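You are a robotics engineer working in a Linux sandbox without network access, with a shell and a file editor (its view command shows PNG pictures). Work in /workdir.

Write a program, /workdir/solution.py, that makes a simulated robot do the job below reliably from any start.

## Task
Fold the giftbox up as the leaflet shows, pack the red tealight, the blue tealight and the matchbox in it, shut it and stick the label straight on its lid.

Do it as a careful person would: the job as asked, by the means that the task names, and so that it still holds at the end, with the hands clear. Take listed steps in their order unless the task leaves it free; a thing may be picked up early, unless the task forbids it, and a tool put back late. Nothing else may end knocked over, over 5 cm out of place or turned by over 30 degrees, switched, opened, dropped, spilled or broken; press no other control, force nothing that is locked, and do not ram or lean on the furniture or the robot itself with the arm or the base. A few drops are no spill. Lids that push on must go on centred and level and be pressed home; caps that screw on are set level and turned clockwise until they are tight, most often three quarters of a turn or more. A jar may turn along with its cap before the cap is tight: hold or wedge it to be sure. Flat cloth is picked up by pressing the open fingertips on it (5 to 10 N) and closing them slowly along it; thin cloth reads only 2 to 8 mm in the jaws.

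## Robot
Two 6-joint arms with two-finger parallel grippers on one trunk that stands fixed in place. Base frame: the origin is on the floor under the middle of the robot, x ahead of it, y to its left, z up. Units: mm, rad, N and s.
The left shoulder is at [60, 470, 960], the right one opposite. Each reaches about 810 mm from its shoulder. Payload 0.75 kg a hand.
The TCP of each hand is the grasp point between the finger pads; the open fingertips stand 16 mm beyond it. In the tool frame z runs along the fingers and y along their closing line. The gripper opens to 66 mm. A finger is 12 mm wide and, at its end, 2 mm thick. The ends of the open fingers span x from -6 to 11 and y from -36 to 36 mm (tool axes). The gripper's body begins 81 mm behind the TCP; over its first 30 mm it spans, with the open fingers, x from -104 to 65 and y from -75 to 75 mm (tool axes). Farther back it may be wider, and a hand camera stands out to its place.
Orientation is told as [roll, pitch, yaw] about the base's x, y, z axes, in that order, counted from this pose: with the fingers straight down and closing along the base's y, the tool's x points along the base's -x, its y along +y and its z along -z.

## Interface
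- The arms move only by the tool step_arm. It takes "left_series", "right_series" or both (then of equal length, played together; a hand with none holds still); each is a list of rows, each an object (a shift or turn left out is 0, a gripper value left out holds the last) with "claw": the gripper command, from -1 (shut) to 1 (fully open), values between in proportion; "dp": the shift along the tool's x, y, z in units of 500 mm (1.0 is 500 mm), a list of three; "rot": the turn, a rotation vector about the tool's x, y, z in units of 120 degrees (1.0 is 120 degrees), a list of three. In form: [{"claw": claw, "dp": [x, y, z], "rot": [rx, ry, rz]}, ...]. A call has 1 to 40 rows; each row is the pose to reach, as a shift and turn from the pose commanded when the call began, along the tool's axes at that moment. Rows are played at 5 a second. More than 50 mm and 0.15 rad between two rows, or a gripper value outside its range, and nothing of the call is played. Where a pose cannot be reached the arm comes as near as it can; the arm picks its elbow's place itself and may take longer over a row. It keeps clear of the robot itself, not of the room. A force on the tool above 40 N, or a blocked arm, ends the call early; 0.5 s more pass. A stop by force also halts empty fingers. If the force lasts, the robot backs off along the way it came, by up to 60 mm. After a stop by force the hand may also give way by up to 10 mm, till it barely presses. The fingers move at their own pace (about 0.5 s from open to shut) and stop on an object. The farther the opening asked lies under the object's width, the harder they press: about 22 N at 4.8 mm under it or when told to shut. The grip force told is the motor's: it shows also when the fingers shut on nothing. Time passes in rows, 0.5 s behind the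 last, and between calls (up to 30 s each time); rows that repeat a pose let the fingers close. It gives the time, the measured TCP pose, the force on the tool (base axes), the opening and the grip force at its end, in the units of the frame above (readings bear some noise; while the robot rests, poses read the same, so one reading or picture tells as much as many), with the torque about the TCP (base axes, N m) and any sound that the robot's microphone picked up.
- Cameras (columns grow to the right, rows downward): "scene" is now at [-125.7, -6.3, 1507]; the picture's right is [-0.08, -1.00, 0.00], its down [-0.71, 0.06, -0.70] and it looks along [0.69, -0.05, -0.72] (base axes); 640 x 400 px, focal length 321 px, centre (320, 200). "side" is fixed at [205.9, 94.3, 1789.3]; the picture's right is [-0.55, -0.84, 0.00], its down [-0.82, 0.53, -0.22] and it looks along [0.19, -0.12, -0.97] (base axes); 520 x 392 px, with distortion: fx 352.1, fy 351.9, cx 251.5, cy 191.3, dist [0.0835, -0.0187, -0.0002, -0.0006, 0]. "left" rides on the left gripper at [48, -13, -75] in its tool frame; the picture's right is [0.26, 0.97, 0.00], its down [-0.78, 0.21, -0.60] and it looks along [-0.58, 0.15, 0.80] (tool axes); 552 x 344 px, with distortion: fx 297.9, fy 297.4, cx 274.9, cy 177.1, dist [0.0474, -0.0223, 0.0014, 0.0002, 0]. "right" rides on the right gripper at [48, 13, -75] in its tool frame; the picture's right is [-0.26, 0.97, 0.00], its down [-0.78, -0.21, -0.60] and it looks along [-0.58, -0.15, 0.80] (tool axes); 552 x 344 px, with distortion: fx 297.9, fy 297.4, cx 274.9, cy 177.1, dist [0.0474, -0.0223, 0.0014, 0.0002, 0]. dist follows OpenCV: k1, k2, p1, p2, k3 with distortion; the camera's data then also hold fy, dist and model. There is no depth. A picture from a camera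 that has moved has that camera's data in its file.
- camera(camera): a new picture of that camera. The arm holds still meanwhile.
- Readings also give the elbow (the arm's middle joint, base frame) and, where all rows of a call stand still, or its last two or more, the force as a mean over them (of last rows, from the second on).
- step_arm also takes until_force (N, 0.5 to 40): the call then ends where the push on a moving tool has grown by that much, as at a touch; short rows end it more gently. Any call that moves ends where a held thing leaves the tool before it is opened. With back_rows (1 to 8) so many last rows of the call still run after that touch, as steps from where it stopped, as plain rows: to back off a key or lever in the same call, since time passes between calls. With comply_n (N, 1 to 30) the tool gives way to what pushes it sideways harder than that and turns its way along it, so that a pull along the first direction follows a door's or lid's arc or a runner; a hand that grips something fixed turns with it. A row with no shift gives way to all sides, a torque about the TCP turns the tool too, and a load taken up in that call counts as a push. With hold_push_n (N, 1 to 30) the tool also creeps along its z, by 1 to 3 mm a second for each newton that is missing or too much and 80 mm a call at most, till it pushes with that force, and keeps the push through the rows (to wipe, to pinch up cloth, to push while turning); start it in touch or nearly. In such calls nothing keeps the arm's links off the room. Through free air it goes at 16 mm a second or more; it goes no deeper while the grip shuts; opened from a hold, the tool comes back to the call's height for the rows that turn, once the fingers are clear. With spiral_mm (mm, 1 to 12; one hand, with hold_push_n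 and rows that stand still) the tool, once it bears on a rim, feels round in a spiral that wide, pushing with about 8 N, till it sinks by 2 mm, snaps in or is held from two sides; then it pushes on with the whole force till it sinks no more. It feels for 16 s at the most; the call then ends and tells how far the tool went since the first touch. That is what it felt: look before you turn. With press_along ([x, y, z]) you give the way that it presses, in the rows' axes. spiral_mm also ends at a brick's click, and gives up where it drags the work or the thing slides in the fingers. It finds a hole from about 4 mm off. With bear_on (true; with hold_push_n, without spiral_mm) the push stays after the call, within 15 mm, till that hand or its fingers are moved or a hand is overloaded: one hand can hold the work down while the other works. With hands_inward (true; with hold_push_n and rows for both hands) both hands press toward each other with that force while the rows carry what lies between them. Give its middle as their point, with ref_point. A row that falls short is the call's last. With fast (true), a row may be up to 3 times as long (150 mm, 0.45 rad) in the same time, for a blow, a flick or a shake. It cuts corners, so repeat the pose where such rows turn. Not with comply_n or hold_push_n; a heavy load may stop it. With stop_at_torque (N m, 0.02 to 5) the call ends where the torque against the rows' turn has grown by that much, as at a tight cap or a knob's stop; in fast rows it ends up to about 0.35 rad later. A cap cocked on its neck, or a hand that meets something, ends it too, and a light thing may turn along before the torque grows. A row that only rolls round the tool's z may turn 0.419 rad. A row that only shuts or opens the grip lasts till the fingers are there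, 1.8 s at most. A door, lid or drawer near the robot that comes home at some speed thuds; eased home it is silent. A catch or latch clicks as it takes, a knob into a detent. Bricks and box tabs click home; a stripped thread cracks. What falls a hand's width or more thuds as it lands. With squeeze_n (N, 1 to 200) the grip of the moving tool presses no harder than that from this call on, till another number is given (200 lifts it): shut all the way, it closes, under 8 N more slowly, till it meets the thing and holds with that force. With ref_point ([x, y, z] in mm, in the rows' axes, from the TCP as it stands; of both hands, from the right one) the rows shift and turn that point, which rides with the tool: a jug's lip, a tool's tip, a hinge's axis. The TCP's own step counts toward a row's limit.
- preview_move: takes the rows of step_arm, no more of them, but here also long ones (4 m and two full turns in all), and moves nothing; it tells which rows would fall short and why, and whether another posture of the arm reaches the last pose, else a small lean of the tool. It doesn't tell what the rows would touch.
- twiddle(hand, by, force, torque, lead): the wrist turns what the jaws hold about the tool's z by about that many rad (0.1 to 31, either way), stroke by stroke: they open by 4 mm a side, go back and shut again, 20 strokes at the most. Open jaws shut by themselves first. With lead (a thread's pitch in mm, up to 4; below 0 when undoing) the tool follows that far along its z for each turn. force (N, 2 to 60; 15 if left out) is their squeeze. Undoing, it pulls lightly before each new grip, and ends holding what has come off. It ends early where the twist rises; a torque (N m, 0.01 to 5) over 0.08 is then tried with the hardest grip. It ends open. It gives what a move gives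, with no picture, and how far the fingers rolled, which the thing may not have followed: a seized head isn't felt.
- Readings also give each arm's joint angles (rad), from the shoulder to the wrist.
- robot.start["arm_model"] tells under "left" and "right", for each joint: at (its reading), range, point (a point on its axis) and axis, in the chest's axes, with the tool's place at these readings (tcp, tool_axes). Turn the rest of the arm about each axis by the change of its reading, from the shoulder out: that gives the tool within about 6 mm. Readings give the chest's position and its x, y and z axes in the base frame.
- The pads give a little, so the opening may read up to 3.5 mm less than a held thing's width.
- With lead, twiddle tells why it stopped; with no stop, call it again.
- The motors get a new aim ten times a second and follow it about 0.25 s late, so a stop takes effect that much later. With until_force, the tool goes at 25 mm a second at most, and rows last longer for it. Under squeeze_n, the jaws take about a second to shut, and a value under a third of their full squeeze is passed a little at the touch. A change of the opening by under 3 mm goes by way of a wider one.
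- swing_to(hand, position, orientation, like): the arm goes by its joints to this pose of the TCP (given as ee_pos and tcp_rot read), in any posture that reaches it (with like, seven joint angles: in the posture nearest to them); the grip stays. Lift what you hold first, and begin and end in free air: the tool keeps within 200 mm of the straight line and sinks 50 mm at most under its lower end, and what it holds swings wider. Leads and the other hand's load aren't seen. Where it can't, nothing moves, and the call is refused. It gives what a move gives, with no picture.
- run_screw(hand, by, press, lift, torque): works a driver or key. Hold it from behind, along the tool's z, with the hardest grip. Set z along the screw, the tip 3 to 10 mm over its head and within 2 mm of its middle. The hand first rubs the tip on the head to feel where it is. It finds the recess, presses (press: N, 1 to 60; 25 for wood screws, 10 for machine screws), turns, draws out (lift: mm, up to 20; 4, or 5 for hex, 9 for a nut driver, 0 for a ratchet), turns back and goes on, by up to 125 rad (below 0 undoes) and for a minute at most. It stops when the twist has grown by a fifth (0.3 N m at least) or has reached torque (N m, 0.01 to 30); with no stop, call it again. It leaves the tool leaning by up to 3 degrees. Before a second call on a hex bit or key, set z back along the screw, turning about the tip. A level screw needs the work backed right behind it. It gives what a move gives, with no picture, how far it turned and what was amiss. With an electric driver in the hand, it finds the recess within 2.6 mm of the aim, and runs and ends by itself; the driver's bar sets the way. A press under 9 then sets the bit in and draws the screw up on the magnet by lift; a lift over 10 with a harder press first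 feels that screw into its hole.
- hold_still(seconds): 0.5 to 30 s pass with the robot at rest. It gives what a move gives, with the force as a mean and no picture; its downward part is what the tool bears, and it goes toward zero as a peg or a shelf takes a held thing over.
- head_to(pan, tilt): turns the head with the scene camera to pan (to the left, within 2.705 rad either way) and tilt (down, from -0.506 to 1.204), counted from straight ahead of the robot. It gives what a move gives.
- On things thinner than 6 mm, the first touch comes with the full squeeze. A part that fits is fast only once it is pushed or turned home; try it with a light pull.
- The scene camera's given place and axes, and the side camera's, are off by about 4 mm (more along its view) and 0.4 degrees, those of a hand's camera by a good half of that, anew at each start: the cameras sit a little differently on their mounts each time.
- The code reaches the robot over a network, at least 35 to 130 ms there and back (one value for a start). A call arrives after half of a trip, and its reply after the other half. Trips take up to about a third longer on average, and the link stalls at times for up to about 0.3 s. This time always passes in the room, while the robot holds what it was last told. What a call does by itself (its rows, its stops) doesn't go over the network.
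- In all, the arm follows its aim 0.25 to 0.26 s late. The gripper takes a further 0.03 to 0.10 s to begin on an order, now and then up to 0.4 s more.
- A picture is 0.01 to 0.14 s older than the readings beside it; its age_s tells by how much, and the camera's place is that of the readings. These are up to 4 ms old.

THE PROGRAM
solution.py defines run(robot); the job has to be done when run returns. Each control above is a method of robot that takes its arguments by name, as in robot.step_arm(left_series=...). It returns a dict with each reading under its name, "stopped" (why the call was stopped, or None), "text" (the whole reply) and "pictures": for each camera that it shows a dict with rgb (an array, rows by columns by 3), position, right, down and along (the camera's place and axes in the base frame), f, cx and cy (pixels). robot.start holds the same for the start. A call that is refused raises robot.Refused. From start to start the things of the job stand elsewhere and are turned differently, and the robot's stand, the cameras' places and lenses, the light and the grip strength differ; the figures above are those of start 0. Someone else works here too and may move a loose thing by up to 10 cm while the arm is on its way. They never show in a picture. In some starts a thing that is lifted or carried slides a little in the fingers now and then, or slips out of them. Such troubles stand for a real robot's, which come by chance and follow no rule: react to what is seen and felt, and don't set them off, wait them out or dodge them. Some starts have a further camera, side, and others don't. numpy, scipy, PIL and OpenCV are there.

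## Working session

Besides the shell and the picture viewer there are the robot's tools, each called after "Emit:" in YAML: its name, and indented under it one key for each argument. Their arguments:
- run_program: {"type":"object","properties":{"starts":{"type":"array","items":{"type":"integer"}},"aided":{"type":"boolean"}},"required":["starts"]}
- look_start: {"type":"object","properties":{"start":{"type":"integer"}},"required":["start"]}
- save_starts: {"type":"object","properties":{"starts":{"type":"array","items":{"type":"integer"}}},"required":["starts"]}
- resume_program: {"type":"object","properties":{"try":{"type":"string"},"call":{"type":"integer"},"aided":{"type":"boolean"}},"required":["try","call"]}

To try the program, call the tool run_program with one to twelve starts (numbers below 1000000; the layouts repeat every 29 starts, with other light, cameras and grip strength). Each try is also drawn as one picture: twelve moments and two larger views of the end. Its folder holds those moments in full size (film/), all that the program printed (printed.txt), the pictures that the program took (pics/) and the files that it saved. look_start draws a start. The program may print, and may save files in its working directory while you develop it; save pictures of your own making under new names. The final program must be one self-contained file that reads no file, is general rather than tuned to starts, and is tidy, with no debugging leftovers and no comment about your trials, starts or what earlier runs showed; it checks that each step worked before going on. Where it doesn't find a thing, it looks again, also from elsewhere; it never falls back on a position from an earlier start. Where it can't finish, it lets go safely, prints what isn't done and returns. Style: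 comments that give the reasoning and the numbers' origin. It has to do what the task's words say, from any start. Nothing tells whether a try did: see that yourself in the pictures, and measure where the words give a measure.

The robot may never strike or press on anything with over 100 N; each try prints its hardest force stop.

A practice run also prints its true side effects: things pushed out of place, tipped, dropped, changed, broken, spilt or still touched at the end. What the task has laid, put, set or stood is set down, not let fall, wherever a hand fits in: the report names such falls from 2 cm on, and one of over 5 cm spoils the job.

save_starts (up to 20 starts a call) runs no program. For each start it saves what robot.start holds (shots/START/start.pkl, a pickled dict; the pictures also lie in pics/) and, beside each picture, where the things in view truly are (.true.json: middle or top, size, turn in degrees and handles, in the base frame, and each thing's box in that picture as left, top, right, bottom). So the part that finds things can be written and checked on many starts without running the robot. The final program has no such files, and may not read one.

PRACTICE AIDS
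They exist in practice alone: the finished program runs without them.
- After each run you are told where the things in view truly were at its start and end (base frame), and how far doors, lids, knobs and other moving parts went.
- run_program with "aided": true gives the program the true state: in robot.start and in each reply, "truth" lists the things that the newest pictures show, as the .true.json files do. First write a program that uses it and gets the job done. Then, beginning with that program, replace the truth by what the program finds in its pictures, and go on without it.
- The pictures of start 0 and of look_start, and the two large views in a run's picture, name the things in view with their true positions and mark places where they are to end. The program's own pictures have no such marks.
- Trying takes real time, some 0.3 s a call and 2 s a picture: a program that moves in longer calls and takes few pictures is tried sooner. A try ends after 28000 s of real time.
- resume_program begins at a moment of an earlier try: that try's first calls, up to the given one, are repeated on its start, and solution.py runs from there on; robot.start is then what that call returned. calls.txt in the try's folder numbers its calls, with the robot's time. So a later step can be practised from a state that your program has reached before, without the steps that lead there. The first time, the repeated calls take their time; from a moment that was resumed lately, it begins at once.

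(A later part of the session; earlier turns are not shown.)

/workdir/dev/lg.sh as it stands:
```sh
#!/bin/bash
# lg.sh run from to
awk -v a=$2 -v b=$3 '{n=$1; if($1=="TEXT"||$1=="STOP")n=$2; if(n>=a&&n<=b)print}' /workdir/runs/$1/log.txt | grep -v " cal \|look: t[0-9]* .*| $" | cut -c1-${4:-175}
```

```bash
cd /workdir; for s in 6 13; do echo "== $s"; awk '/ pinched t/{p=NR} {L[NR]=$0} / tuck held/{k=p} END{for(i=k;i<=NR;i++)print L[i]}' runs/100_start$s/log.txt | sed 's/box off \(\[[^]]*\]\) t0/\1/; s/np.float64//; s/array//' | cut -c1-150; done; for s in 7 11 3 4 15 21 22 26 27; do echo -n "$s: "; awk '/ pressed t/{f=1} f' runs/100_start$s/log.txt | grep -o "^[0-9]* [a-z]* \|lid [0-9]*" | tr -d '\n' | grep -o "[0-9]* [a-z]* lid [0-9]*" | tr '\n' ';'; echo; done
```

```text
== 6
528 pinched t1103 l e[-0.5  1.1  1.2] F[3 5 0] o0.8 | Rbear 91, Rfear 91
529 turned t1108 l e[ 0.7 -0.3  0.3] F[-1 -1  3] o0.8 | lid -3, tuck 79
530 opened t1111 l e[-0.2  0.9  0.1] F[1 1 4] o34.6 | lid 10, tuck 64
532 tuck held t1126 l e[0.6 3.8 3.6] F[-2 -2  5] o34.6 | lid 4, tuck 128
539 look:  t1139 l e[-0.5  0.2 -1.7] F[-1 -4 -1] o66.0 | b 89, lid 2, tuck 76
539 ok fold_tuck -1 [74] t1139 l e[-0.5  0.2 -1.7] F[-1 -4 -1] o66.0 | 
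545 wing held t1166 l e[ 1.8  0.2 -0.6] F[-3 -2  2] o0.0 | Lwing 168, lid -2
552 look:  t1178 l e[-0.7  1.1 -0.3] F[-2 -5 -2] o65.9 | Lwing 100, b 92
552 ok fold_wing -1 [94] t1178 l e[-0.7  1.1 -0.3] F[-2 -5 -2] o65.9 | 
558 glance:  t1187 l e[0.9 4.  2.1] F[-5 -2  2] o62.0 | Rbear 90, Rfear 90, [-0.2 -1.2 -0.3], lid 42
559 tuck bent t1192 l e[ 3.9 -2.2  2.5] F[5 4 0] o21.8 | [-0.2 -2.2 -0.3], lid 46, tuck 122
560 tuck in t1197 l e[ 2.3 -1.5  0.9] F[2 3 4] o24.8 | [-0.2 -2.2 -0.3], lid 75
561 let go t1202 l e[-0.   3.6  2. ] F[-4 -1  2] o52.3 | [-1.2 -3.2  0.7], f 83, tuck 96
562 holder off t1204 r e[ 0.1  0.9 -0.8] F[-4  4 -3] o0.0 | [-1.2 -3.2  0.7]
563 down t1205 l e[0.  2.5 1. ] F[-1  2  3] o51.9 | [-1.2 -3.2  0.7], lid 89, tuck 90
564 pressed t1207 l e[-2.2 -0.3 -0.9] F[ 1  2 -2] o52.0 | [-1.2 -3.2  0.7], lid 91, tuck 88
570 look:  t1223 r e[ 0.4  0.3 -0.9] F[0 1 2] o66.3 | lid 75, tuck 97
575 look:  t1231 l e[ 1.3  0.3 -0.7] F[-1 -4 -2] o65.7 | 
575 ok shut 74.38317190155055 t1231 l e[ 1.3  0.3 -0.7] F[-1 -4 -2] o65.7 | 
579 label err [-1.  -1.8  1.2] [ 0.   0.5 -0. ] 1.9835649 t1240 r e[-0.2 -0.4 -0.8] F[-1  0  3] o66.3 | 
583 before t1246 r e[0.2 0.2 0.7] F[ 1  2 -1] o20.0 | 
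585 pinched t1249 r e[-0.7  0.8  1.6] F[ 1 -2  5] o0.1 | 
586 rolled t1254 r e[ 0.2 -0.   0.8] F[ 1  3 -5] o0.1 | 
587 off t1255 r e[-0.3 -0.9 -0.8] F[-1 -2  2] o0.1 | 
595 label true [13.  1. 76.] yaw 0.0 tilt 29 size [75.0, 62.0, 0.0] t1266 r e[0.4 0.2 0. ] F[ 2 -2  2] o0.1 | 
595 hover (([-2.5, -0.6]), (0.005122425161524557)) t1266 r e[0.4 0.2 0. ] F[ 2 -2  2] o0.1 | 
596 landed t1268 r e[0.1 1.2 1.2] F[-2  0  2] o0.1 | 
597 laid t1270 r e[-0.1  1.3  3.1] F[ 3 -2  5] o0.1 | [1.3 0.5 1. ], lid 86, tuck 92
598 held t1274 l e[-1.2 -1.4  2.7] F[-5 -3 15] o38.0 | [2.3 0.5 2. ], lid 90, tuck 89
599 opened t1276 r e[ 0.8  1.2 -2.4] F[-3  3 -4] o6.1 | [3.3 0.5 2. ]
600 slid t1278 r e[ 0.3 -0.2 -0.6] F[-4  3 -4] o6.1 | [3.3 0.5 2. ]
601 out t1279 r e[-0.1  0.8  0.4] F[-3  1 -3] o6.1 | [3.3 0.5 2. ]
610 rubbed t1296 l e[ 1.2 -0.8 -0.1] F[ 5  4 -1] o0.1 | [3.3 0.5 2. ], lid 82, tuck 94
612 label true [18.1  1.4 54. ] yaw -2.0 tilt 6 size [75.0, 62.0, 0.0] t1298 l e[1.7 0.9 0.5] F[ 4  3 -1] o66.1 | [3.3 0.5 2. ]
612 final label (([2. , 2.2]), (0.0059580383901440504)) t1298 l e[1.7 0.9 0.5] F[ 4  3 -1] o66.1 | [3.3 0.5 2. ]
== 13
585 pinched t1209 l e[0.4 1.1 2.9] F[2 2 6] o0.8 | [-0.2  1.2  0.6]
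586 turned t1214 l e[ 0.1 -0.  -0.2] F[ 1 -1  4] o0.8 | [-0.2  1.2  0.6], lid -3, tuck 80
587 opened t1216 l e[-0.1 -0.6  1. ] F[1 1 4] o34.3 | [-0.2  1.2  0.6], lid 6, tuck 74
589 tuck held t1232 l e[0.2 3.3 1.4] F[-3 -2  5] o34.3 | [-1.1  2.3  0.6], lid 3, tuck 127
596 look:  t1245 l e[ 0.   0.9 -1.4] F[-2 -4  0] o65.8 | b 88, [1.3 0.3 0.5], tuck 76
596 ok fold_tuck -1 [73] t1245 l e[ 0.   0.9 -1.4] F[-2 -4  0] o65.8 | [1.3 0.3 0.5]
603 wing held t1274 l e[ 0.1  1.2 -0.9] F[-3 -2  2] o0.0 | Lwing 166, [ 0.4  2.4 -0.5], lid -2
610 look:  t1285 l e[-0.5  0.3 -1.2] F[-2 -3 -1] o65.5 | Lwing 99, b 90, [1.5 0.2 0.2]
610 ok fold_wing -1 [95] t1285 l e[-0.5  0.3 -1.2] F[-2 -3 -1] o65.5 | [1.5 0.2 0.2]
615 glance:  t1293 l e[0.7 2.9 0.2] F[-4 -2  3] o61.8 | lid 43
616 tuck bent t1298 l e[ 2.  -1.8  1.8] F[4 2 1] o21.7 | lid 47, tuck 120
617 tuck in t1303 l e[ 1.2 -1.   1.1] F[-1  0  4] o28.9 | lid 73, tuck 111
618 let go t1308 l e[-1.   4.4  1.1] F[-4 -2  3] o51.3 | f 84, lid 76, tuck 97
619 holder off t1310 r e[-1.1 -0.6 -0.2] F[-3  5 -3] o0.0 | 
620 down t1311 l e[-1.1  3.4  1.3] F[1 2 4] o51.5 | lid 87, tuck 91
621 pressed t1313 l e[-1.4  1.5 -2.3] F[-3 -1  1] o51.4 | lid 91, tuck 88
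627 FAR tuck 81/96 t1327 r e[ 2.3  0.5 -2.6] F[-1  0  3] o66.1 | lid 80, tuck 96
632 look:  t1337 l e[ 0.6  0.6 -0.6] F[-2 -3 -1] o66.1 | 
632 ok shut 78.70158702489215 t1337 l e[ 0.6  0.6 -0.6] F[-2 -3 -1] o66.1 | 
636 label err [ 1.9 -1.1 -0.3] [0.3 0.1 0. ] 1.91694 t1345 r e[ 0.1 -0.9 -2. ] F[0 1 2] o66.1 | 
641 before t1351 r e[-0.8 -0.6 -0.4] F[-2 -2  3] o19.7 | 
643 pinched t1356 r e[1.8 2.7 2.6] F[ 2 -2  0] o0.0 | 
644 rolled t1360 r e[0.4 0.1 1.8] F[ 1  5 -4] o0.0 | 
645 off t1361 r e[-1.3  0.1 -0.6] F[-2 -2  2] o0.0 | 
651 label true [12.   0.6 73. ] yaw 1.0 tilt 30 size [75.0, 62.0, 0.0] t1370 r e[ 0.2 -0.4 -1. ] F[ 5 -3  3] o0.0 | 
651 hover (([-2.6, -2.6]), (0.01760320369959761)) t1370 r e[ 0.2 -0.4 -1. ] F[ 5 -3  3] o0.0 | 
652 landed t1373 r e[ 0.5 -0.2 -0.8] F[-1  1  2] o0.0 | 
653 laid t1374 r e[-0.1 -0.9  1.9] F[ 2 -2  3] o0.0 | [ 2.7 -0.3  2.7], lid 88, tuck 90
654 held t1378 l e[-2.1 -0.3  1.3] F[-5 -3 13] o38.0 | [ 2.7 -0.3  2.7], lid 90
655 opened t1380 r e[0.7 2.1 2.4] F[ 0 -1 -3] o6.1 | [ 3.7 -0.3  2.7], tuck 88
656 slid t1382 r e[-0.2 -0.6 -0.5] F[-4  2 -4] o6.1 | [ 3.7 -0.3  2.7]
657 out t1384 r e[0.8 0.5 2.2] F[-4  3 -4] o6.1 | [ 3.7 -0.3  2.7]
666 rubbed t1400 l e[-2.1 -0.2 -1. ] F[ 4  4 -1] o0.1 | [ 4.7 -0.3  2.7]
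668 label true [15.1  0.7 47. ] yaw -2.0 tilt 3 size [75.0, 62.0, 0.0] t1401 l e[1.  1.2 1. ] F[ 3  4 -2] o66.1 | [ 4.7 -0.3  2.7]
668 final label (([-2.8, -0. ]), (0.00792120913336935)) t1401 l e[1.  1.2 1. ] F[ 3  4 -2] o66.1 | [ 4.7 -0.3  2.7]
7: 584 pressed lid 91595;
11: 569 pressed lid 91580;588 pinched lid 89589;603 opened lid 91604;
3: 563 pressed lid 91574;
4: 571 pressed lid 84582;599 laid lid 88600; held lid 89601; opened lid 91602;
15: 566 pressed lid 91;596 laid lid 88597; held lid 91598;
21: 558 pressed lid 91569;579 pinched lid 83580;595 laid lid 88596; held lid 90597;
22: 578 pressed lid 91589;598 pinched lid 87599;613 held lid 90614;
26: 560 pressed lid 91;588 laid lid 86589; held lid 89590; opened lid 91591;
27: 534 pressed lid 91545;553 pinched lid 88554;564 opened lid 91565;
```

```bash
cd /workdir; dev/lg.sh 100_start0 86 999 210 | sed 's/board.*blu [^t]*t/t/' | cut -c1-170; grep -h "tuck held\| opened.*tuck" runs/100_*/log.txt | sed 's/box off \(\[[^]]*\]\) t0//' | cut -c1-110
```

```text
94 turned t168 l e[-1.9  4.3  0. ] F[3 1 2] o0.0 | box off [ 0.5 39.3 18. ] t0
101 offset [8.5 5.4 0.2] t183 r e[  8.9 -10.9   2. ] F[ 7 -8  7] o65.7 | 
112 turned t209 l e[-1.1  1.1 -1. ] F[4 0 2] o0.2 | box off [  5.7 100.7  36. ] t0
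119 offset [8.7 5.2 0.1] t226 r e[  2.  -13.6   0.4] F[ -4 -10  -2] o66.0 | 
   TEXT 127 left hand out of reach, approached as far as the arm can: row 24 (row 24: the arm would meet the robot's body; short by 5.0 mm and 0.0 rad)
127 MISHAP turn_blank out of reach t246 l e[0. 0. 0.] F[ 3 -4  3] o0.0 | Rfear -3, box off [29.1 51.7 16. ] t0
138 offset [ 8.9  4.9 -0.3] t267 r e[ -0.3 -13.7   1.2] F[ -6 -10  
   TEXT 147 left hand out of reach, approached as far as the arm can: row 12 (row 12: the arm would meet the robot's body; short by 4.0 mm and 0.0 rad)
147 MISHAP turn_blank out of reach t287 l e[0. 0. 0.] F[ 4 -5  2] o0.0 | box off [11.  15.6  5. ] t1
158 offset [ 8.3  5.  -0.1] t308 r e[ -1.8 -14.   -0.6] F[ -3 -10  -7] o6
   TEXT 166 left hand out of reach, approached as far as the arm can: row 9 (row 9: the arm would meet the robot's body; short by 7.0 mm and 0.0 rad)
166 MISHAP turn_blank out of reach t325 l e[0. 0. 0.] F[ 1 -6  3] o0.0 | box off [9.9 9.3 4. ] t0
177 offset [8.5 5.2 0.2] t346 r e[ -4.  -13.8  -0.3] F[-7 -7 -2] o66.1 | 
   TEXT 184 left hand out of reach, approached as far as the arm can: row 2 (row 2: the arm would meet the robot's body; short by 10.0 mm and 0.0 rad)
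184 MISHAP turn_blank out of reach t362 l e[0. 0. 0.] F[0 0 1] o0.2 | 
195 offset [8.5 5.3 0.1] t382 r e[ -0.3 -14.7  -1.1] F[  7 -15  -2] o65.7 | 
   TEXT 205 left hand out of reach, approached as far as the arm can: row 2 (row 2: the arm would meet the robot's body; short by 5.0 mm and 0.017 rad)
205 MISHAP turn_blank out of reach t401 l e[0. 0. 0.] F[ 2 -3  2] o0.1 | 
216 offset [8.6 4.3 0.1] t422 r e[ -2.5 -14.    0.6] F[  5 -15   0] o65.7 | 
533 opened t1155 l e[ 0.9 -0.8  0.5] F[ 1 -1  4] o35.0 | , tuck 71
535 tuck held t1171 l e[1.1 1.1 2.5] F[-1 -2  5] o34.8 | , tuck 125
587 opened t1216 l e[-0.1 -0.6  1. ] F[1 1 4] o34.3 | , lid 6, tuck 74
589 tuck held t1232 l e[0.2 3.3 1.4] F[-3 -2  5] o34.3 | , lid 3, tuck 127
655 opened t1380 r e[0.7 2.1 2.4] F[ 0 -1 -3] o6.1 | , tuck 88
533 opened t1138 l e[ 0.3 -0.9  0.3] F[1 2 4] o34.2 | lid 10, tuck 67
535 tuck held t1154 l e[0.3 1.7 2.4] F[-2 -2  6] o34.4 | lid 7, tuck 129
523 opened t1149 l e[-0.4  0.   0.2] F[0 0 5] o33.9 | tuck 71
525 tuck held t1165 l e[-0.2  4.1  3. ] F[-2 -2  5] o34.3 | lid 4, tuck 127
543 opened t1151 l e[ 0.  -0.3 -0.9] F[ 0 -1  5] o34.2 | lid 10, tuck 66
545 tuck held t1166 l e[0.8 2.4 4.9] F[-2 -2  5] o34.1 | lid 3, tuck 126
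525 opened t1115 l e[ 0.8 -0.1  0.4] F[2 0 5] o34.2 | lid 7, tuck 73
527 tuck held t1130 l e[1.2 2.6 1.9] F[-2 -2  5] o34.2 | lid 5, tuck 128
590 opened t1277 r e[ 1.   0.2 -2.8] F[-3  2 -4] o5.8 | , lid 91, tuck 89
499 opened t1092 l e[ 1.2 -1.2  0.7] F[1 1 4] o34.1 | lid 9, tuck 71
501 tuck held t1107 l e[1.4 2.4 3.7] F[-2 -2  5] o34.1 | lid 5, tuck 126
564 opened t1251 r e[ 0.9 -0.  -0.9] F[-2  2 -4] o5.9 | , lid 91, tuck 88
531 opened t1159 l e[-0.1  0.4  0.8] F[1 0 5] o34.0 | lid 10, tuck 64
533 tuck held t1174 l e[0.7 1.5 0.8] F[-2 -2  4] o33.9 | tuck 128
536 opened t1129 l e[ 0.5  0.  -0.6] F[1 0 4] o34.9 | lid 10, tuck 65
538 tuck held t1144 l e[1.  2.2 1.3] F[-2 -2  4] o35.0 | tuck 127
601 opened t1289 r e[ 1.   0.8 -0.8] F[-3  2 -4] o6.0 | , lid 91, tuck 88
530 opened t1111 l e[-0.2  0.9  0.1] F[1 1 4] o34.6 | lid 10, tuck 64
532 tuck held t1126 l e[0.6 3.8 3.6] F[-2 -2  5] o34.6 | lid 4, tuck 128
548 opened t1136 l e[-0.1 -0.8 -0.4] F[1 0 4] o34.3 | lid 10, tuck 61
550 tuck held t1151 l e[1.3 1.  1.6] F[-2 -2  4] o34.2 | tuck 124
```

```bash
cd /workdir; for s in 7 6 11 3 4 13 15 21 22 26 27; do echo -n "$s: "; grep -h -A1 "tuck held" runs/100_start$s/log.txt | tail -1 | grep -o "tuck [0-9]*$" | tr '\n' ' '; grep -h "tuck bent\|tuck in" runs/100_start$s/log.txt | sed 's/box off \(\[[^]]*\]\) t0//; s/^[0-9]* tuck//; s/ t[0-9]* / /' | tr '\n' ' ' | cut -c1-170; echo; done; grep -h "ok shut" runs/100_*/log.txt | cut -c1-20 | tr '\n' ' '
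```

```text
7: tuck 74  bent l e[ 5.1 -7.1  1.6] F[6 3 2] o25.9 | , lid 47, tuck 102  in l e[ 3.3 -2.7  1.3] F[0 0 3] o25.9 | , lid 73, tuck 112 

6: tuck 76  bent l e[ 3.9 -2.2  2.5] F[5 4 0] o21.8 | , lid 46, tuck 122  in l e[ 2.3 -1.5  0.9] F[2 3 4] o24.8 | , lid 75 

11: tuck 74  bent l e[ 5.3 -6.   3.5] F[7 2 1] o24.1 | , lid 48, tuck 104  in l e[ 4.7 -3.7  1.6] F[ 2 -2  3] o26.6 | , lid 75, tuck 107 

3: tuck 76  bent l e[ 2.6 -3.3 -0.2] F[4 2 0] o24.4 | lid 49, tuck 116  in l e[ 2.9 -2.6  2. ] F[2 0 3] o26.7 | lid 75, tuck 110 

4: tuck 75  bent l e[ 4.5 -5.8  2.5] F[2 0 0] o22.9 | , lid 48, tuck 110  in l e[ 3.1 -3.2  1.3] F[ 0 -1  4] o26.3 | , lid 75 

13: tuck 76  bent l e[ 2.  -1.8  1.8] F[4 2 1] o21.7 | lid 47, tuck 120  in l e[ 1.2 -1.   1.1] F[-1  0  4] o28.9 | lid 73, tuck 111 

15: tuck 77  bent l e[ 3.4 -5.3  1.5] F[5 3 1] o24.3 | , lid 49, tuck 110  in l e[ 3.6 -3.4  2. ] F[ 0 -2  6] o29.2 | , lid 75, tuck 107 

21: tuck 76  bent l e[ 2.8 -4.3  1.1] F[3 1 2] o23.7 | lid 48, tuck 111  in l e[ 2.7 -2.9  1.8] F[ 1 -1  4] o26.4 | lid 74, tuck 108 

22: tuck 75  bent l e[ 3.5 -5.5  1.2] F[ 2  1 -1] o22.5 | , lid 50, tuck 113  in l e[ 2.9 -2.3  2. ] F[ 1  2 11] o28.3 | , lid 74, tuck 110 

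26: tuck 76  bent l e[ 3.2 -3.6  1.7] F[4 2 2] o24.2 | , lid 48, tuck 112  in l e[ 3.2 -2.   1.4] F[3 1 2] o26.6 | , lid 74 

27: tuck 75  bent l e[ 4.1 -6.5  1.4] F[6 1 2] o24.5 | lid 50, tuck 102  in l e[ 3.9 -2.1  4. ] F[0 0 5] o29.5 | lid 72, tuck 104 

580 ok shut 85.31568 632 ok shut 78.70158 577 ok shut 77.86674 569 ok shut 84.94509 589 ok shut 88.76476 571 ok shut 80.71409 545 ok shut 92.73714 574 ok shut 90.09242 582 ok shut 87.15530 575 ok shut 74.38317 595 ok shut 86.70992 
```

View /workdir/runs/100_start6/film.png

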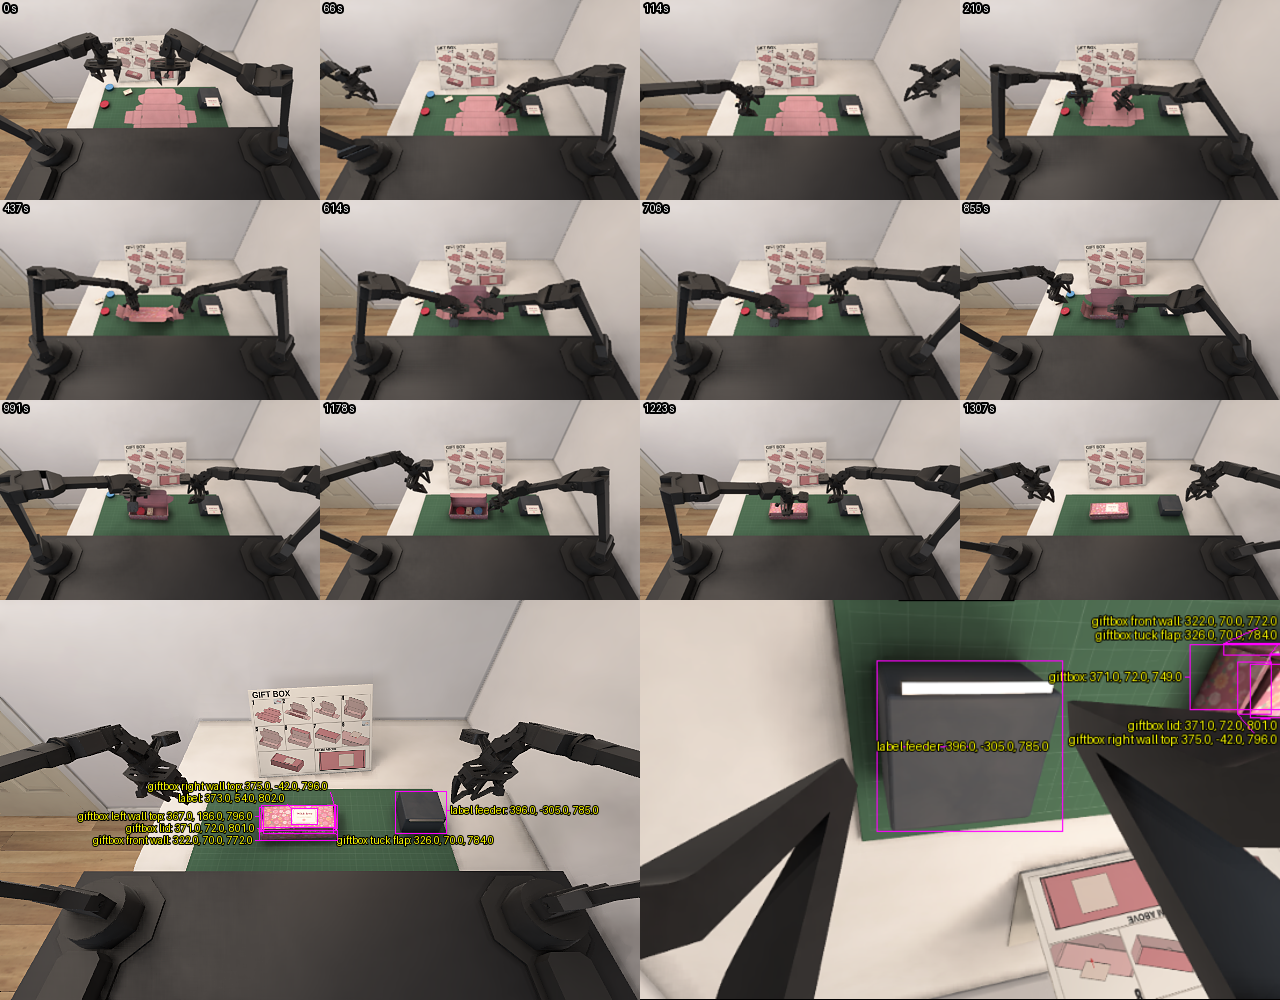

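```bash
cd /workdir/dev; wc -l p[0-9a-z]_*.py dv.py g1.py; cat mk.sh; cat g1.py; cat dv.py
```

```text
   137 p1_kin.py
   104 p2_arm.py
   136 p3_rig.py
   112 p4_shapes.py
    57 p5_strokes.py
   368 p6_sight.py
   188 p6_things.py
   130 p7_room.py
   161 p8_hands.py
   480 p9_fold.py
   165 pa_pack.py
    61 pb_shut.py
   129 pc_label.py
   143 pd_job.py
   124 dv.py
     5 g1.py
  2500 total
#!/bin/bash
cd /workdir/dev; (echo "import os; os.environ[\"OMP_NUM_THREADS\"]=os.environ[\"OPENBLAS_NUM_THREADS\"]=\"1\""; cat p[0-9a-z]_*.py dv.py $1) > ../solution.py; python3 -m py_compile ../solution.py
def run(robot):
    g=Dev(robot); g.quiet=True; t=time.time()
    try: r=g.run(); print('UNDONE '+r if r else 'DONE',g.n)
    except Exception as e: print('CRASH',g.n,repr(e)[:200],['%s:%d'%(f.function,f.lineno) for f in inspect.trace(0)][2:8])
    print('n %d robot %.0f cpu %.0f real %.0f'%(g.n,g.reply['time_s'],time.process_time(),time.time()-t))


import pickle, time, sys, types, inspect
np.set_printoptions(linewidth=200,suppress=True,precision=1)
SHORT={'giftbox ':'','right ':'R','left ':'L',' wall':'','outer':'out','inner':'in','front':'f','back':'b',' ear':'ear','lid wing':'wing',' flap':''}
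def short(n):
    for a,b in SHORT.items(): n=n.replace(a,b)
    return n
TN={'f':'front','b':'back','lid':'lid','tuck':'tuck'}
for _s,_c in((-1,'L'),(1,'R')):
    TN.update({_c+'out':('outer',_s),_c+'wall top':('top',_s),_c+'top':('top',_s),_c+'in':('inner',_s),_c+'fear':('front ear',_s),_c+'bear':('back ear',_s),_c+'wing':('wing',_s)})
TOP=[c for c in(globals().get(n) for n in('Job','Labeller','Closer','Packer','Folder')) if c][0]
class Dev(TOP):
    tol=22; use_truth=False; pictures=('scene',); quiet=False; keep=None
    def __init__(s,robot):
        s.n=0; s.truth={}; s.shown={}; s.offset=np.zeros(3); s.worst={}; s.absorb(robot.start); super().__init__(robot)
    def absorb(s,r):
        for t in r.get('truth',[]): s.truth[short(t['name'])]=dict(t,n=s.n)
    def call(s,name,**k):
        r=super().call(name,**k); s.n+=1; s.absorb(r)
        if name=='camera': pickle.dump(dict(n=s.n,looking=getattr(s,'looking',None),laden=set(s.room.laden),where=[f.function for f in inspect.stack(0)[1:7]],things=s.things,pivot=getattr(s,'pivot',None),cam=k['camera'],pic=r['pictures'][k['camera']],arms=s.arms,head=s.head_error,truth=s.truth,box=s.box,offset=s.offset),open('view_%03d.pkl'%s.n,'wb'))
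        if r['stopped']:
            open('log.txt','a').write('   STOP %d %s\n'%(s.n,r['stopped'][:110]))
            if not s.quiet or 'left the' not in r['stopped']: s.quiet or print('   STOP',s.n,r['stopped'][:110])
        for l in r['text'].split('\n'):
            if l.split(':')[0].replace('left_','').replace('right_','') not in('time_s','ee_pos','tcp_rot','contact_force','torque','opening','grasp_force','joint angles','elbow','chest position','chest axes','head pan, tilt','mean force','taken','stops so far') and 'joints allow' not in l and not l.startswith('stopped'): (print if not s.quiet else lambda *a:open('log.txt','a').write(' '.join(map(str,a))+'\n'))('   TEXT',s.n,l[:160])
        return r
    def play(s,paths,*a,**k):
        s.last=list(paths); return super().play(paths,*a,**k)
    def pic(s,*cams):
        for c in cams: s.call('camera',camera=c)
    def tplace(s):
        t=s.truth['giftbox']; return np.r_[apply(s.W(),t['centre'])[:2],t['yaw']*DEG+s.offset[2]]
    def tfolds(s,age=1):
        o={n:s.truth[k]['now'] for k,n in TN.items() if k in s.truth and s.truth[k]['n']>=s.n-age}
        for c in 'LR':
            for k,n,y in((c+'bear','back',46),(c+'fear','front',-46)):
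                if TN[k] in o and n not in o and 'pivot' in s.truth[k]:
                    ax=np.array(s.truth[k]['axis']); o[n]=np.degrees(np.arctan2(abs(ax[2]),np.sign(y)*ax[0]*np.sign(ax[2])))
            k=c+'wall top' if c+'wall top' in s.truth else c+'top'; n=TN[c+'out']
            if TN[k] in o and n not in o and 'pivot' in s.truth[k]:
                t=s.truth['giftbox']; p=rz(-t['yaw']*DEG)@(np.array(s.truth[k]['pivot'])-[*t['centre'][:2],749]); o[n]=np.degrees(np.arctan2(p[2],abs(p[0])-116))
        return {n:a for n,a in o.items() if a<175}
    def changes(s):
        o=[]
        for k,t in s.truth.items():
            if 'now' in t and abs(t['now']-s.shown.get(k,0))>1.5: o.append('%s %.0f'%(k.replace('wall ',''),t['now'])); s.shown[k]=t['now']
        if 'giftbox' in s.truth and s.box is not None:
            d=s.tplace()-s.box.place; d=np.r_[rz(-s.box.place[2])[:2,:2]@d[:2],(d[2]/DEG+180)%360-180]; t=s.truth['giftbox']
            if abs(d).max()>1.2 or t['tilt']: o.append('box off %s t%s'%(d,t['tilt']))
        return ', '.join(sorted(o))
    def note(s,*w,hands=None):
        o='%d %s t%.0f '%(s.n,' '.join(map(str,w)),s.reply['time_s']); B=np.eye(4) if s.box is None else s.box.frame
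        for h in hands or getattr(s,'last',[]):
            a=s.arms[h]; o+='%s e%s F%s o%.1f '%(h[0],B[:3,:3].T@-s.miss(h),np.round(B[:3,:3].T@a.force).astype(int),a.opening)
        o+='| '+s.changes(); open('log.txt','a').write(o+'\n')
        if not s.quiet or (w[0].split()[0] in('RETRY','MISHAP','FAR','SLID')): print(re.sub(r' [lr] e\[.*\| ',' | ',o)[:150])
    def sync(s,n0,what):
        F=s.tfolds(s.n-n0); d=s.tplace()-s.box.place; d=np.r_[d[:2],wrapped(d[2])/DEG]
        bad=' '.join('%s %.0f/%.0f'%(n,s.box[n],a) for n,a in F.items() if abs(s.box[n]-a)>(14 if n[0] in('top','inner') or n in('lid','tuck') else 8) and a>-8 and not('ear' in n[0] and s.box['outer',n[1]]>70))
        s.note('FAR' if np.abs(d).max()>5 or bad else what,bad,hands=[]); s.save()
    def look(s,side,target=LOW,doubtful=()):
        s.looking=dict(side=side,target=target,doubtful=doubtful,first=s.n)
        n0=s.n; super().look(side,target,doubtful); s.sync(n0,'look:')
    def glance(s,*hands):
        s.looking=dict(side=0,target=None,doubtful=(),first=s.n)
        n0=s.n; super().glance(*hands); s.sync(n0,'glance:')
    def save(s,name='state'):
        d={k:v for k,v in s.__dict__.items() if k not in('robot','log','reply') and not callable(v)}
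        pickle.dump(d,open('%s_%d.pkl'%(name,s.n),'wb'))
    def load(s,path):
        s.__dict__.update(pickle.load(open('/workdir/runs/'+path,'rb')))
        if not hasattr(s.room,'laden'): s.room.laden=set()
        for a in s.arms.values(): a.band=np.clip(a.band,.6*a.BAND,1.5*a.BAND)
        return s
    def W(g):
        c=getattr(g,'pivot',np.array([386.4,-19,0])); return frame(rz(g.offset[2]),c+[*g.offset[:2],0])@frame(p=-c)
    def tframe(g,k):
        t=g.truth[k]; return g.W()@frame(rz(t['yaw']*DEG),[*t['centre'][:2],t['centre'][2]-t['size'][2]/2])
    def find_box(g):
        super().find_box()
        t=g.truth['giftbox']; g.pivot=np.r_[t['centre'][:2],0]; g.offset=g.box.place-[*t['centre'][:2],t['yaw']*DEG]; g.offset[2]=(g.offset[2]+np.pi)%(2*np.pi)-np.pi
        g.note('offset',g.offset*[1,1,1/DEG],'board',g.board.low,g.board.high,'label',g.label.frame[:3,3]-g.tframe('label')[:3,3],*[g.terr(t) for t in g.things.values()]); g.save()
    def terr(g,t):
        if t.name not in g.truth: return t.name+' ?'
        F=g.tframe(t.name); return '%s %.2f d%s%s'%(t.name[:3],getattr(t,'score',0),t.place[:3]-F[:3,3],'' if t.round else ' y%.0f'%(wrapped(2*(t.place[3]-heading(F)-np.pi/2))/2/DEG))
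    def seen(g,t,view,around=None):
        r=super().seen(t,view,around); g.note('seen' if r else 'FAR unseen',g.terr(t),'tilt',g.truth.get(t.name,{}).get('tilt'),hands=[]); g.save(); return r
    def look_at_label(g):
        super().look_at_label(); F=inverse(g.tframe('label'))@g.label.frame; g.note('label err',F[:3,3],turn_of(F[:3,:3])/DEG,g.label.score)
    def label_error(g,*a):
        r=super().label_error(*a); g.note('label true',g.inlabel()); return r
    def inlabel(g):
        F=inverse(frame(rz(g.tplace()[2]),[*g.tplace()[:2],MAT]))@g.tframe('label'); return '%s yaw %.1f tilt %s size %s'%(F[:3,3],np.arctan2(F[1,0],F[0,0])/DEG,g.truth['label']['tilt'],g.truth['label']['size'])
    def inbox(g):
        B=frame(rz(g.tplace()[2]),[*g.tplace()[:2],MAT])
        for k in g.things:
            F=inverse(B)@g.tframe(k); print('   ',k,F[:3,3],'yaw %.0f tilt'%(np.arctan2(F[1,0],F[0,0])/DEG),g.truth[k]['tilt'],'age',g.n-g.truth[k]['n'])
def gaps(g,hand,T,o,angles,name=None):
    out={}; P=panel_poses(angles,g.box.frame); C={n:apply(P[n],PANEL_POINTS[n]) for n in P}
    C['other']=g.room.obstacles(hand,box=False,without=list(g.room.solids)); C.update(g.room.solids)
    for n,p in C.items():
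        p=((p-T[:3,3])@T[:3,:3]).astype(np.float32); p=p[(np.abs(p-[-20,0,-100])<[115,100,140]).all(1)]
        if len(p): out[n]=min(body_distance(hand,p).min(),99 if name and n in name else finger_distance(p,o).min())-1
    pts=apply(T,hand_shell(hand,o)); out['deck']=np.max(pts[:,::2]-DECK,axis=1).min()-10; out['mat']=pts[:,2].min()-MAT
    out['leaflet']=(pts[48*2:,2]-TABLE-.6*(pts[48*2:,0]-g.room.leaflet)).min()
    out['strain']=10-10*strain(g.arms[hand],T)
    return out
def overlay(model,view,reach=3,S=1.0,flip=False):
    im=cv2.resize(view.rgb.clip(0,255).astype(np.uint8)[:,:,::-1],None,fx=S,fy=S,interpolation=cv2.INTER_CUBIC)
    _,_,uv,_,backed=model.edges(view); m=model.match(view,reach); ok=(m.weight>0)&(abs(m.misses(model.poses()))<1.5)
    for p,b,o,e in zip(uv,backed,ok,m.expected):
        c=(128,128,128) if not e else ((255,255,0) if b else (0,255,255)) if o else ((255,0,0) if b else (0,0,255))
        cv2.circle(im,tuple(np.round(((p+.5)*S-.5)*8).astype(int)),8,c,-1,cv2.LINE_AA,3)
    return im[::-1,::-1].copy() if flip else im
def tile(ims,cols,out='/workdir/pics/a.png'):
    H=max(i.shape[0] for i in ims);W=max(i.shape[1] for i in ims); M=np.zeros((H*((len(ims)+cols-1)//cols),W*cols,3),np.uint8)
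    for k,i in enumerate(ims): M[k//cols*H:k//cols*H+i.shape[0],k%cols*W:k%cols*W+i.shape[1]]=i
    cv2.imwrite(out,M)
_cm=camera_mount
def camera_mount(hand,reply): return _cm(hand,reply) if hand in reply['pictures'] else None
_m=types.ModuleType('devsol'); sys.modules['devsol']=_m
for _k,_v in list(globals().items()):
    if isinstance(_v,type) and _v.__module__==globals().get('__name__','builtins'): _v.__module__='devsol'; setattr(_m,_k,_v)
```

```bash
cd /workdir/dev; cat pb_shut.py pd_job.py
```

```text
# ---------------------------------------------------------------- shutting the lid

TUCKED = 72                              # from this angle of the lid on, the tuck is inside the front wall


def lid_spots(lid, tuck):
    """Where (Y, Z) the fingertips touch the outside of the lid and of the tuck, on both sides of their crease."""
    poses = panel_poses({"back": 90, "lid": lid, "tuck": tuck})
    return apply(poses["lid"], [0, 160, 0])[1:], apply(poses["tuck"], [0, 204, 0])[1:]


class Closer(Packer):
    def shut(self, side):
        """One finger swings the lid, the other bends the tuck in so that it passes inside the front wall."""
        hand, holder = side_hand(side), side_hand(-side)

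        def jaws(lid, rear, front, share=1):
            y, z = rear - front
            # To reach over the upright lid, the hand leans toward its shoulder.
            R = rx(np.arctan2(z, y)) @ orient(side * np.interp(lid, [0, 48], [30, 10]), 0, side * 90)
            # The lid's crease takes 3 N to break and 1.8 N from then on.
            push = np.interp(lid, [0, 8, 22, 35], [0, 3, 3, 1.8]) * np.array([0, -np.cos(lid * DEG), -np.sin(lid * DEG)])
            return frame(R, [-side * 15, *(rear + front) / 2] - R @ TIP), np.hypot(y, z), share * push

        def lid_only(lid, lean=0, opening=62):
            rear = lid_spots(lid, 0)[0]
            return jaws(lid, rear, rear - opening * np.array([np.cos(lean * DEG), np.sin(lean * DEG)]))

        def both(lid, tuck):
            return jaws(lid, *lid_spots(lid, tuck), 0.55)

        if self.box["lid"] < TUCKED:
            self.hold_rim(side)
            start, tuck = min(self.box["lid"], 45) - 5, min(self.box["tuck"], 80)
            self.approach(hand, *lid_only(start)[:2], [0, 0, 45])
            self.do(hand, [lid_only(lid) for lid in arc(start, 48, 5)], 50)
            self.box["lid"] = 48
            self.glance(hand)
            self.do(hand, [both(49, angle) for angle in arc(tuck - 12, 119)], 30)
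            self.note("tuck bent")
            self.do(hand, [both(56, 120), both(63, 120), both(70, 117), both(77, 112)], 25)
            self.note("tuck in")
            self.do(hand, [lid_only(78, 28, 40), lid_only(80, 10, 52)], 30)
            self.note("let go")
            # From here on the push is downward, and a finger on the rim would be in the way of the wing.
            del self.pinning[holder]
            self.withdraw(holder, [0, 0, 0], [-side * 10, 0, 6], [-side * 60, 0, 50], speed=60)
            self.note("holder off")
        else:
            self.approach(hand, *lid_only(TUCKED - 5, 10, 52)[:2], [0, 0, 30])
        self.do(hand, [lid_only(lid, 10, 52) for lid in (84, 90)], 20)
        self.note("down")
        self.do(hand, [lid_only(90, 10, 52)[:2] + ([0, 0, -force],) for force in (5, 10, 12, 12, 12, 0)])
        self.note("pressed")
        short = -self.miss(hand)[2]
        self.withdraw(hand, [0, 0, 50], speed=30)
        self.box["lid"] = self.box["tuck"] = 90
        if short > 3.5:                  # on a shut lid the fingertip ends at its goal or up to 3 mm lower
            raise Mishap("the lid stops short")


# ---------------------------------------------------------------- the job

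class Job(Labeller):
    def find_box(self):
        """The blank and all else, with both hands out of the scene camera's way."""
        for hand in HANDS:
            self.rest(hand, 190)
        for pan, tilt in ((0, 0.88), (-0.25, 0.95), (0.25, 0.8)):
            self.call("head_to", pan=pan, tilt=tilt)
            view = self.view("scene")
            box = find_blank(view)
            if box is not None and (self.sight_label(view) or self.label is not None):
                self.room.box, self.board = box, self.board or Board(view)
                self.room.leaflet = self.board.high[0] + 45
                for name in SLOTS:
                    self.sighted(self.things.setdefault(name, Thing(name, [*self.board.left_part, 0])), view)
                return
        raise Unfinished("the flat giftbox and the label's feeder are not both to be seen")

    def survey(self):
        """The blank is the measure for both arms, so it must not have been moved meanwhile."""
        self.find_box()
        for hand in HANDS:
            for _ in range(4):
                before = self.box.frame
                fits = self.calibrate(hand)
                self.find_box()
                if fits and np.abs(apply(self.box.frame - before, [[-150, 0, 0], [150, 0, 0]])).max() < 4:
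                    break
                self.note("RETRY cal", hand, fits)
            else:
                raise Unfinished("the hands' cameras do not agree with the scene camera")

    def lay_out(self):
        """Square to the robot, within both arms' reach, with room for the right hand beside the feeder."""
        place = np.array([np.clip(self.board.low[0] + 92, 385, 420), np.clip(self.label.frame[1, 3] + 380, 0, 80), -90 * DEG])

        def misplaced():
            off = self.box.place - place
            return max(np.linalg.norm(off[:2]) / 11, abs(wrapped(off[2])) / (3 * DEG))

        for thing in self.things.values():
            if thing.name not in self.room.solids:
                self.find(thing)
        for _ in range(7):
            if abs(wrapped(place[2] - self.box.place[2])) < 25 * DEG:
                break
            self.clear_away([place], True)
            self.attempt(self.turn_blank, (place[2] - self.box.place[2]) % (2 * np.pi))
            self.find_box()
        else:
            raise Unfinished("the blank could not be turned round")
        self.clear_away([self.box.place, place], False)
        self.look(-1)
        self.bring([("top", -1), ("inner", -1)], 25, self.crease_flap, -1)
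        for n in range(3):
            if misplaced() > 1:
                self.attempt(self.drag_blank, place)
                self.look(-1)
                self.note("RETRY drag" if misplaced() > 1 else "ok drag", self.box.place - place, wrapped(self.box.place[2] - place[2]) / DEG)
        if misplaced() > 3:
            raise Unfinished("the blank could not be drawn into reach")

    def raise_walls(self):
        self.bring(["front"], 19, self.break_wall, -1, "front")
        self.bring(["back"], 23, self.break_wall, -1, "back")
        self.bring(["front"], 80, self.raise_front, -1)
        self.bring(["back"], 80, self.raise_back, -1)

    def fold_ears(self):
        for side in (-1, 1):
            for name in ("back ear", "front ear"):
                self.bring([(name, side)], 73, self.fold_ear, side, name)

    def fold_sides(self):
        self.bring([("top", 1), ("inner", 1)], 25, self.crease_flap, 1)
        for side in (1, -1):
            creases = [("outer", side), ("top", side), ("inner", side)]
            self.bring(creases[:1], 28, self.raise_outer, side)
            self.bring(creases, 250, self.lock_side, side)
            if "click" not in self.heard:
                self.bring(creases, 250, self.press_home, side)

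    def pack_things(self):
        self.look(1)
        for thing in self.things.values():
            self.handle(thing, lambda: self.packed(thing, 14), self.pack)
            if not self.packed(thing):
                raise Unfinished(f"the {thing.name} could not be packed")

    def shut_box(self):
        side = -1 if self.box.place[1] > 0 else 1
        self.look(-side, HIGH)
        self.bring([("wing", -side)], 78, self.fold_wing, -side)
        self.bring(["tuck"], 58, self.fold_tuck, side)
        self.bring([("wing", side)], 78, self.fold_wing, side)
        # The last degrees are felt by the finger; the pictures show whether the lid has sprung open again.
        for _ in range(4):
            home = self.attempt(self.shut, side)
            self.look(1, LOW, ["lid"])
            self.look(-1, LOW, ["lid"])
            self.note("ok shut" if home and self.box["lid"] > TUCKED else "RETRY shut", self.box["lid"])
            if home and self.box["lid"] > TUCKED:
                return
        raise Unfinished("the lid does not stay shut")

    def label_box(self):
        """A label that the jaws have missed is still on the feeder, and is taken at the next go."""
        for _ in range(4):
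            if self.attempt(self.peel):
                self.attempt(self.stick)
                error = self.label_on_lid()
                self.note("final label", error)
                if error is not None:
                    break
        else:
            raise Unfinished("the label is not to be seen on the lid")
        if np.abs(error[0]).max() > 12 or abs(error[1]) > 8 * DEG:
            raise Unfinished("the label does not lie straight in its place")

    def let_go(self):
        """Whatever has happened, nothing stays in the hands and both go clear."""
        self.put_back()
        self.draw_back()
        for hand in HANDS:
            self.attempt(self.rest, hand)

    def run(self):
        """Returns what is not done."""
        steps = [(self.survey, "finding the things"), (self.lay_out, "laying out the blank"),
                 (self.raise_walls, "raising the walls"), (self.fold_ears, "folding the ears in"),
                 (self.fold_sides, "folding the side walls"), (self.pack_things, "packing"),
                 (self.shut_box, "shutting the box"), (self.label_box, "labelling")]
        try:
            while steps:
                steps[0][0]()
                del steps[0]
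        except (Unfinished, Mishap) as trouble:
            return f"{', '.join(name for _, name in steps)} ({trouble})"
        finally:
            self.let_go()
```

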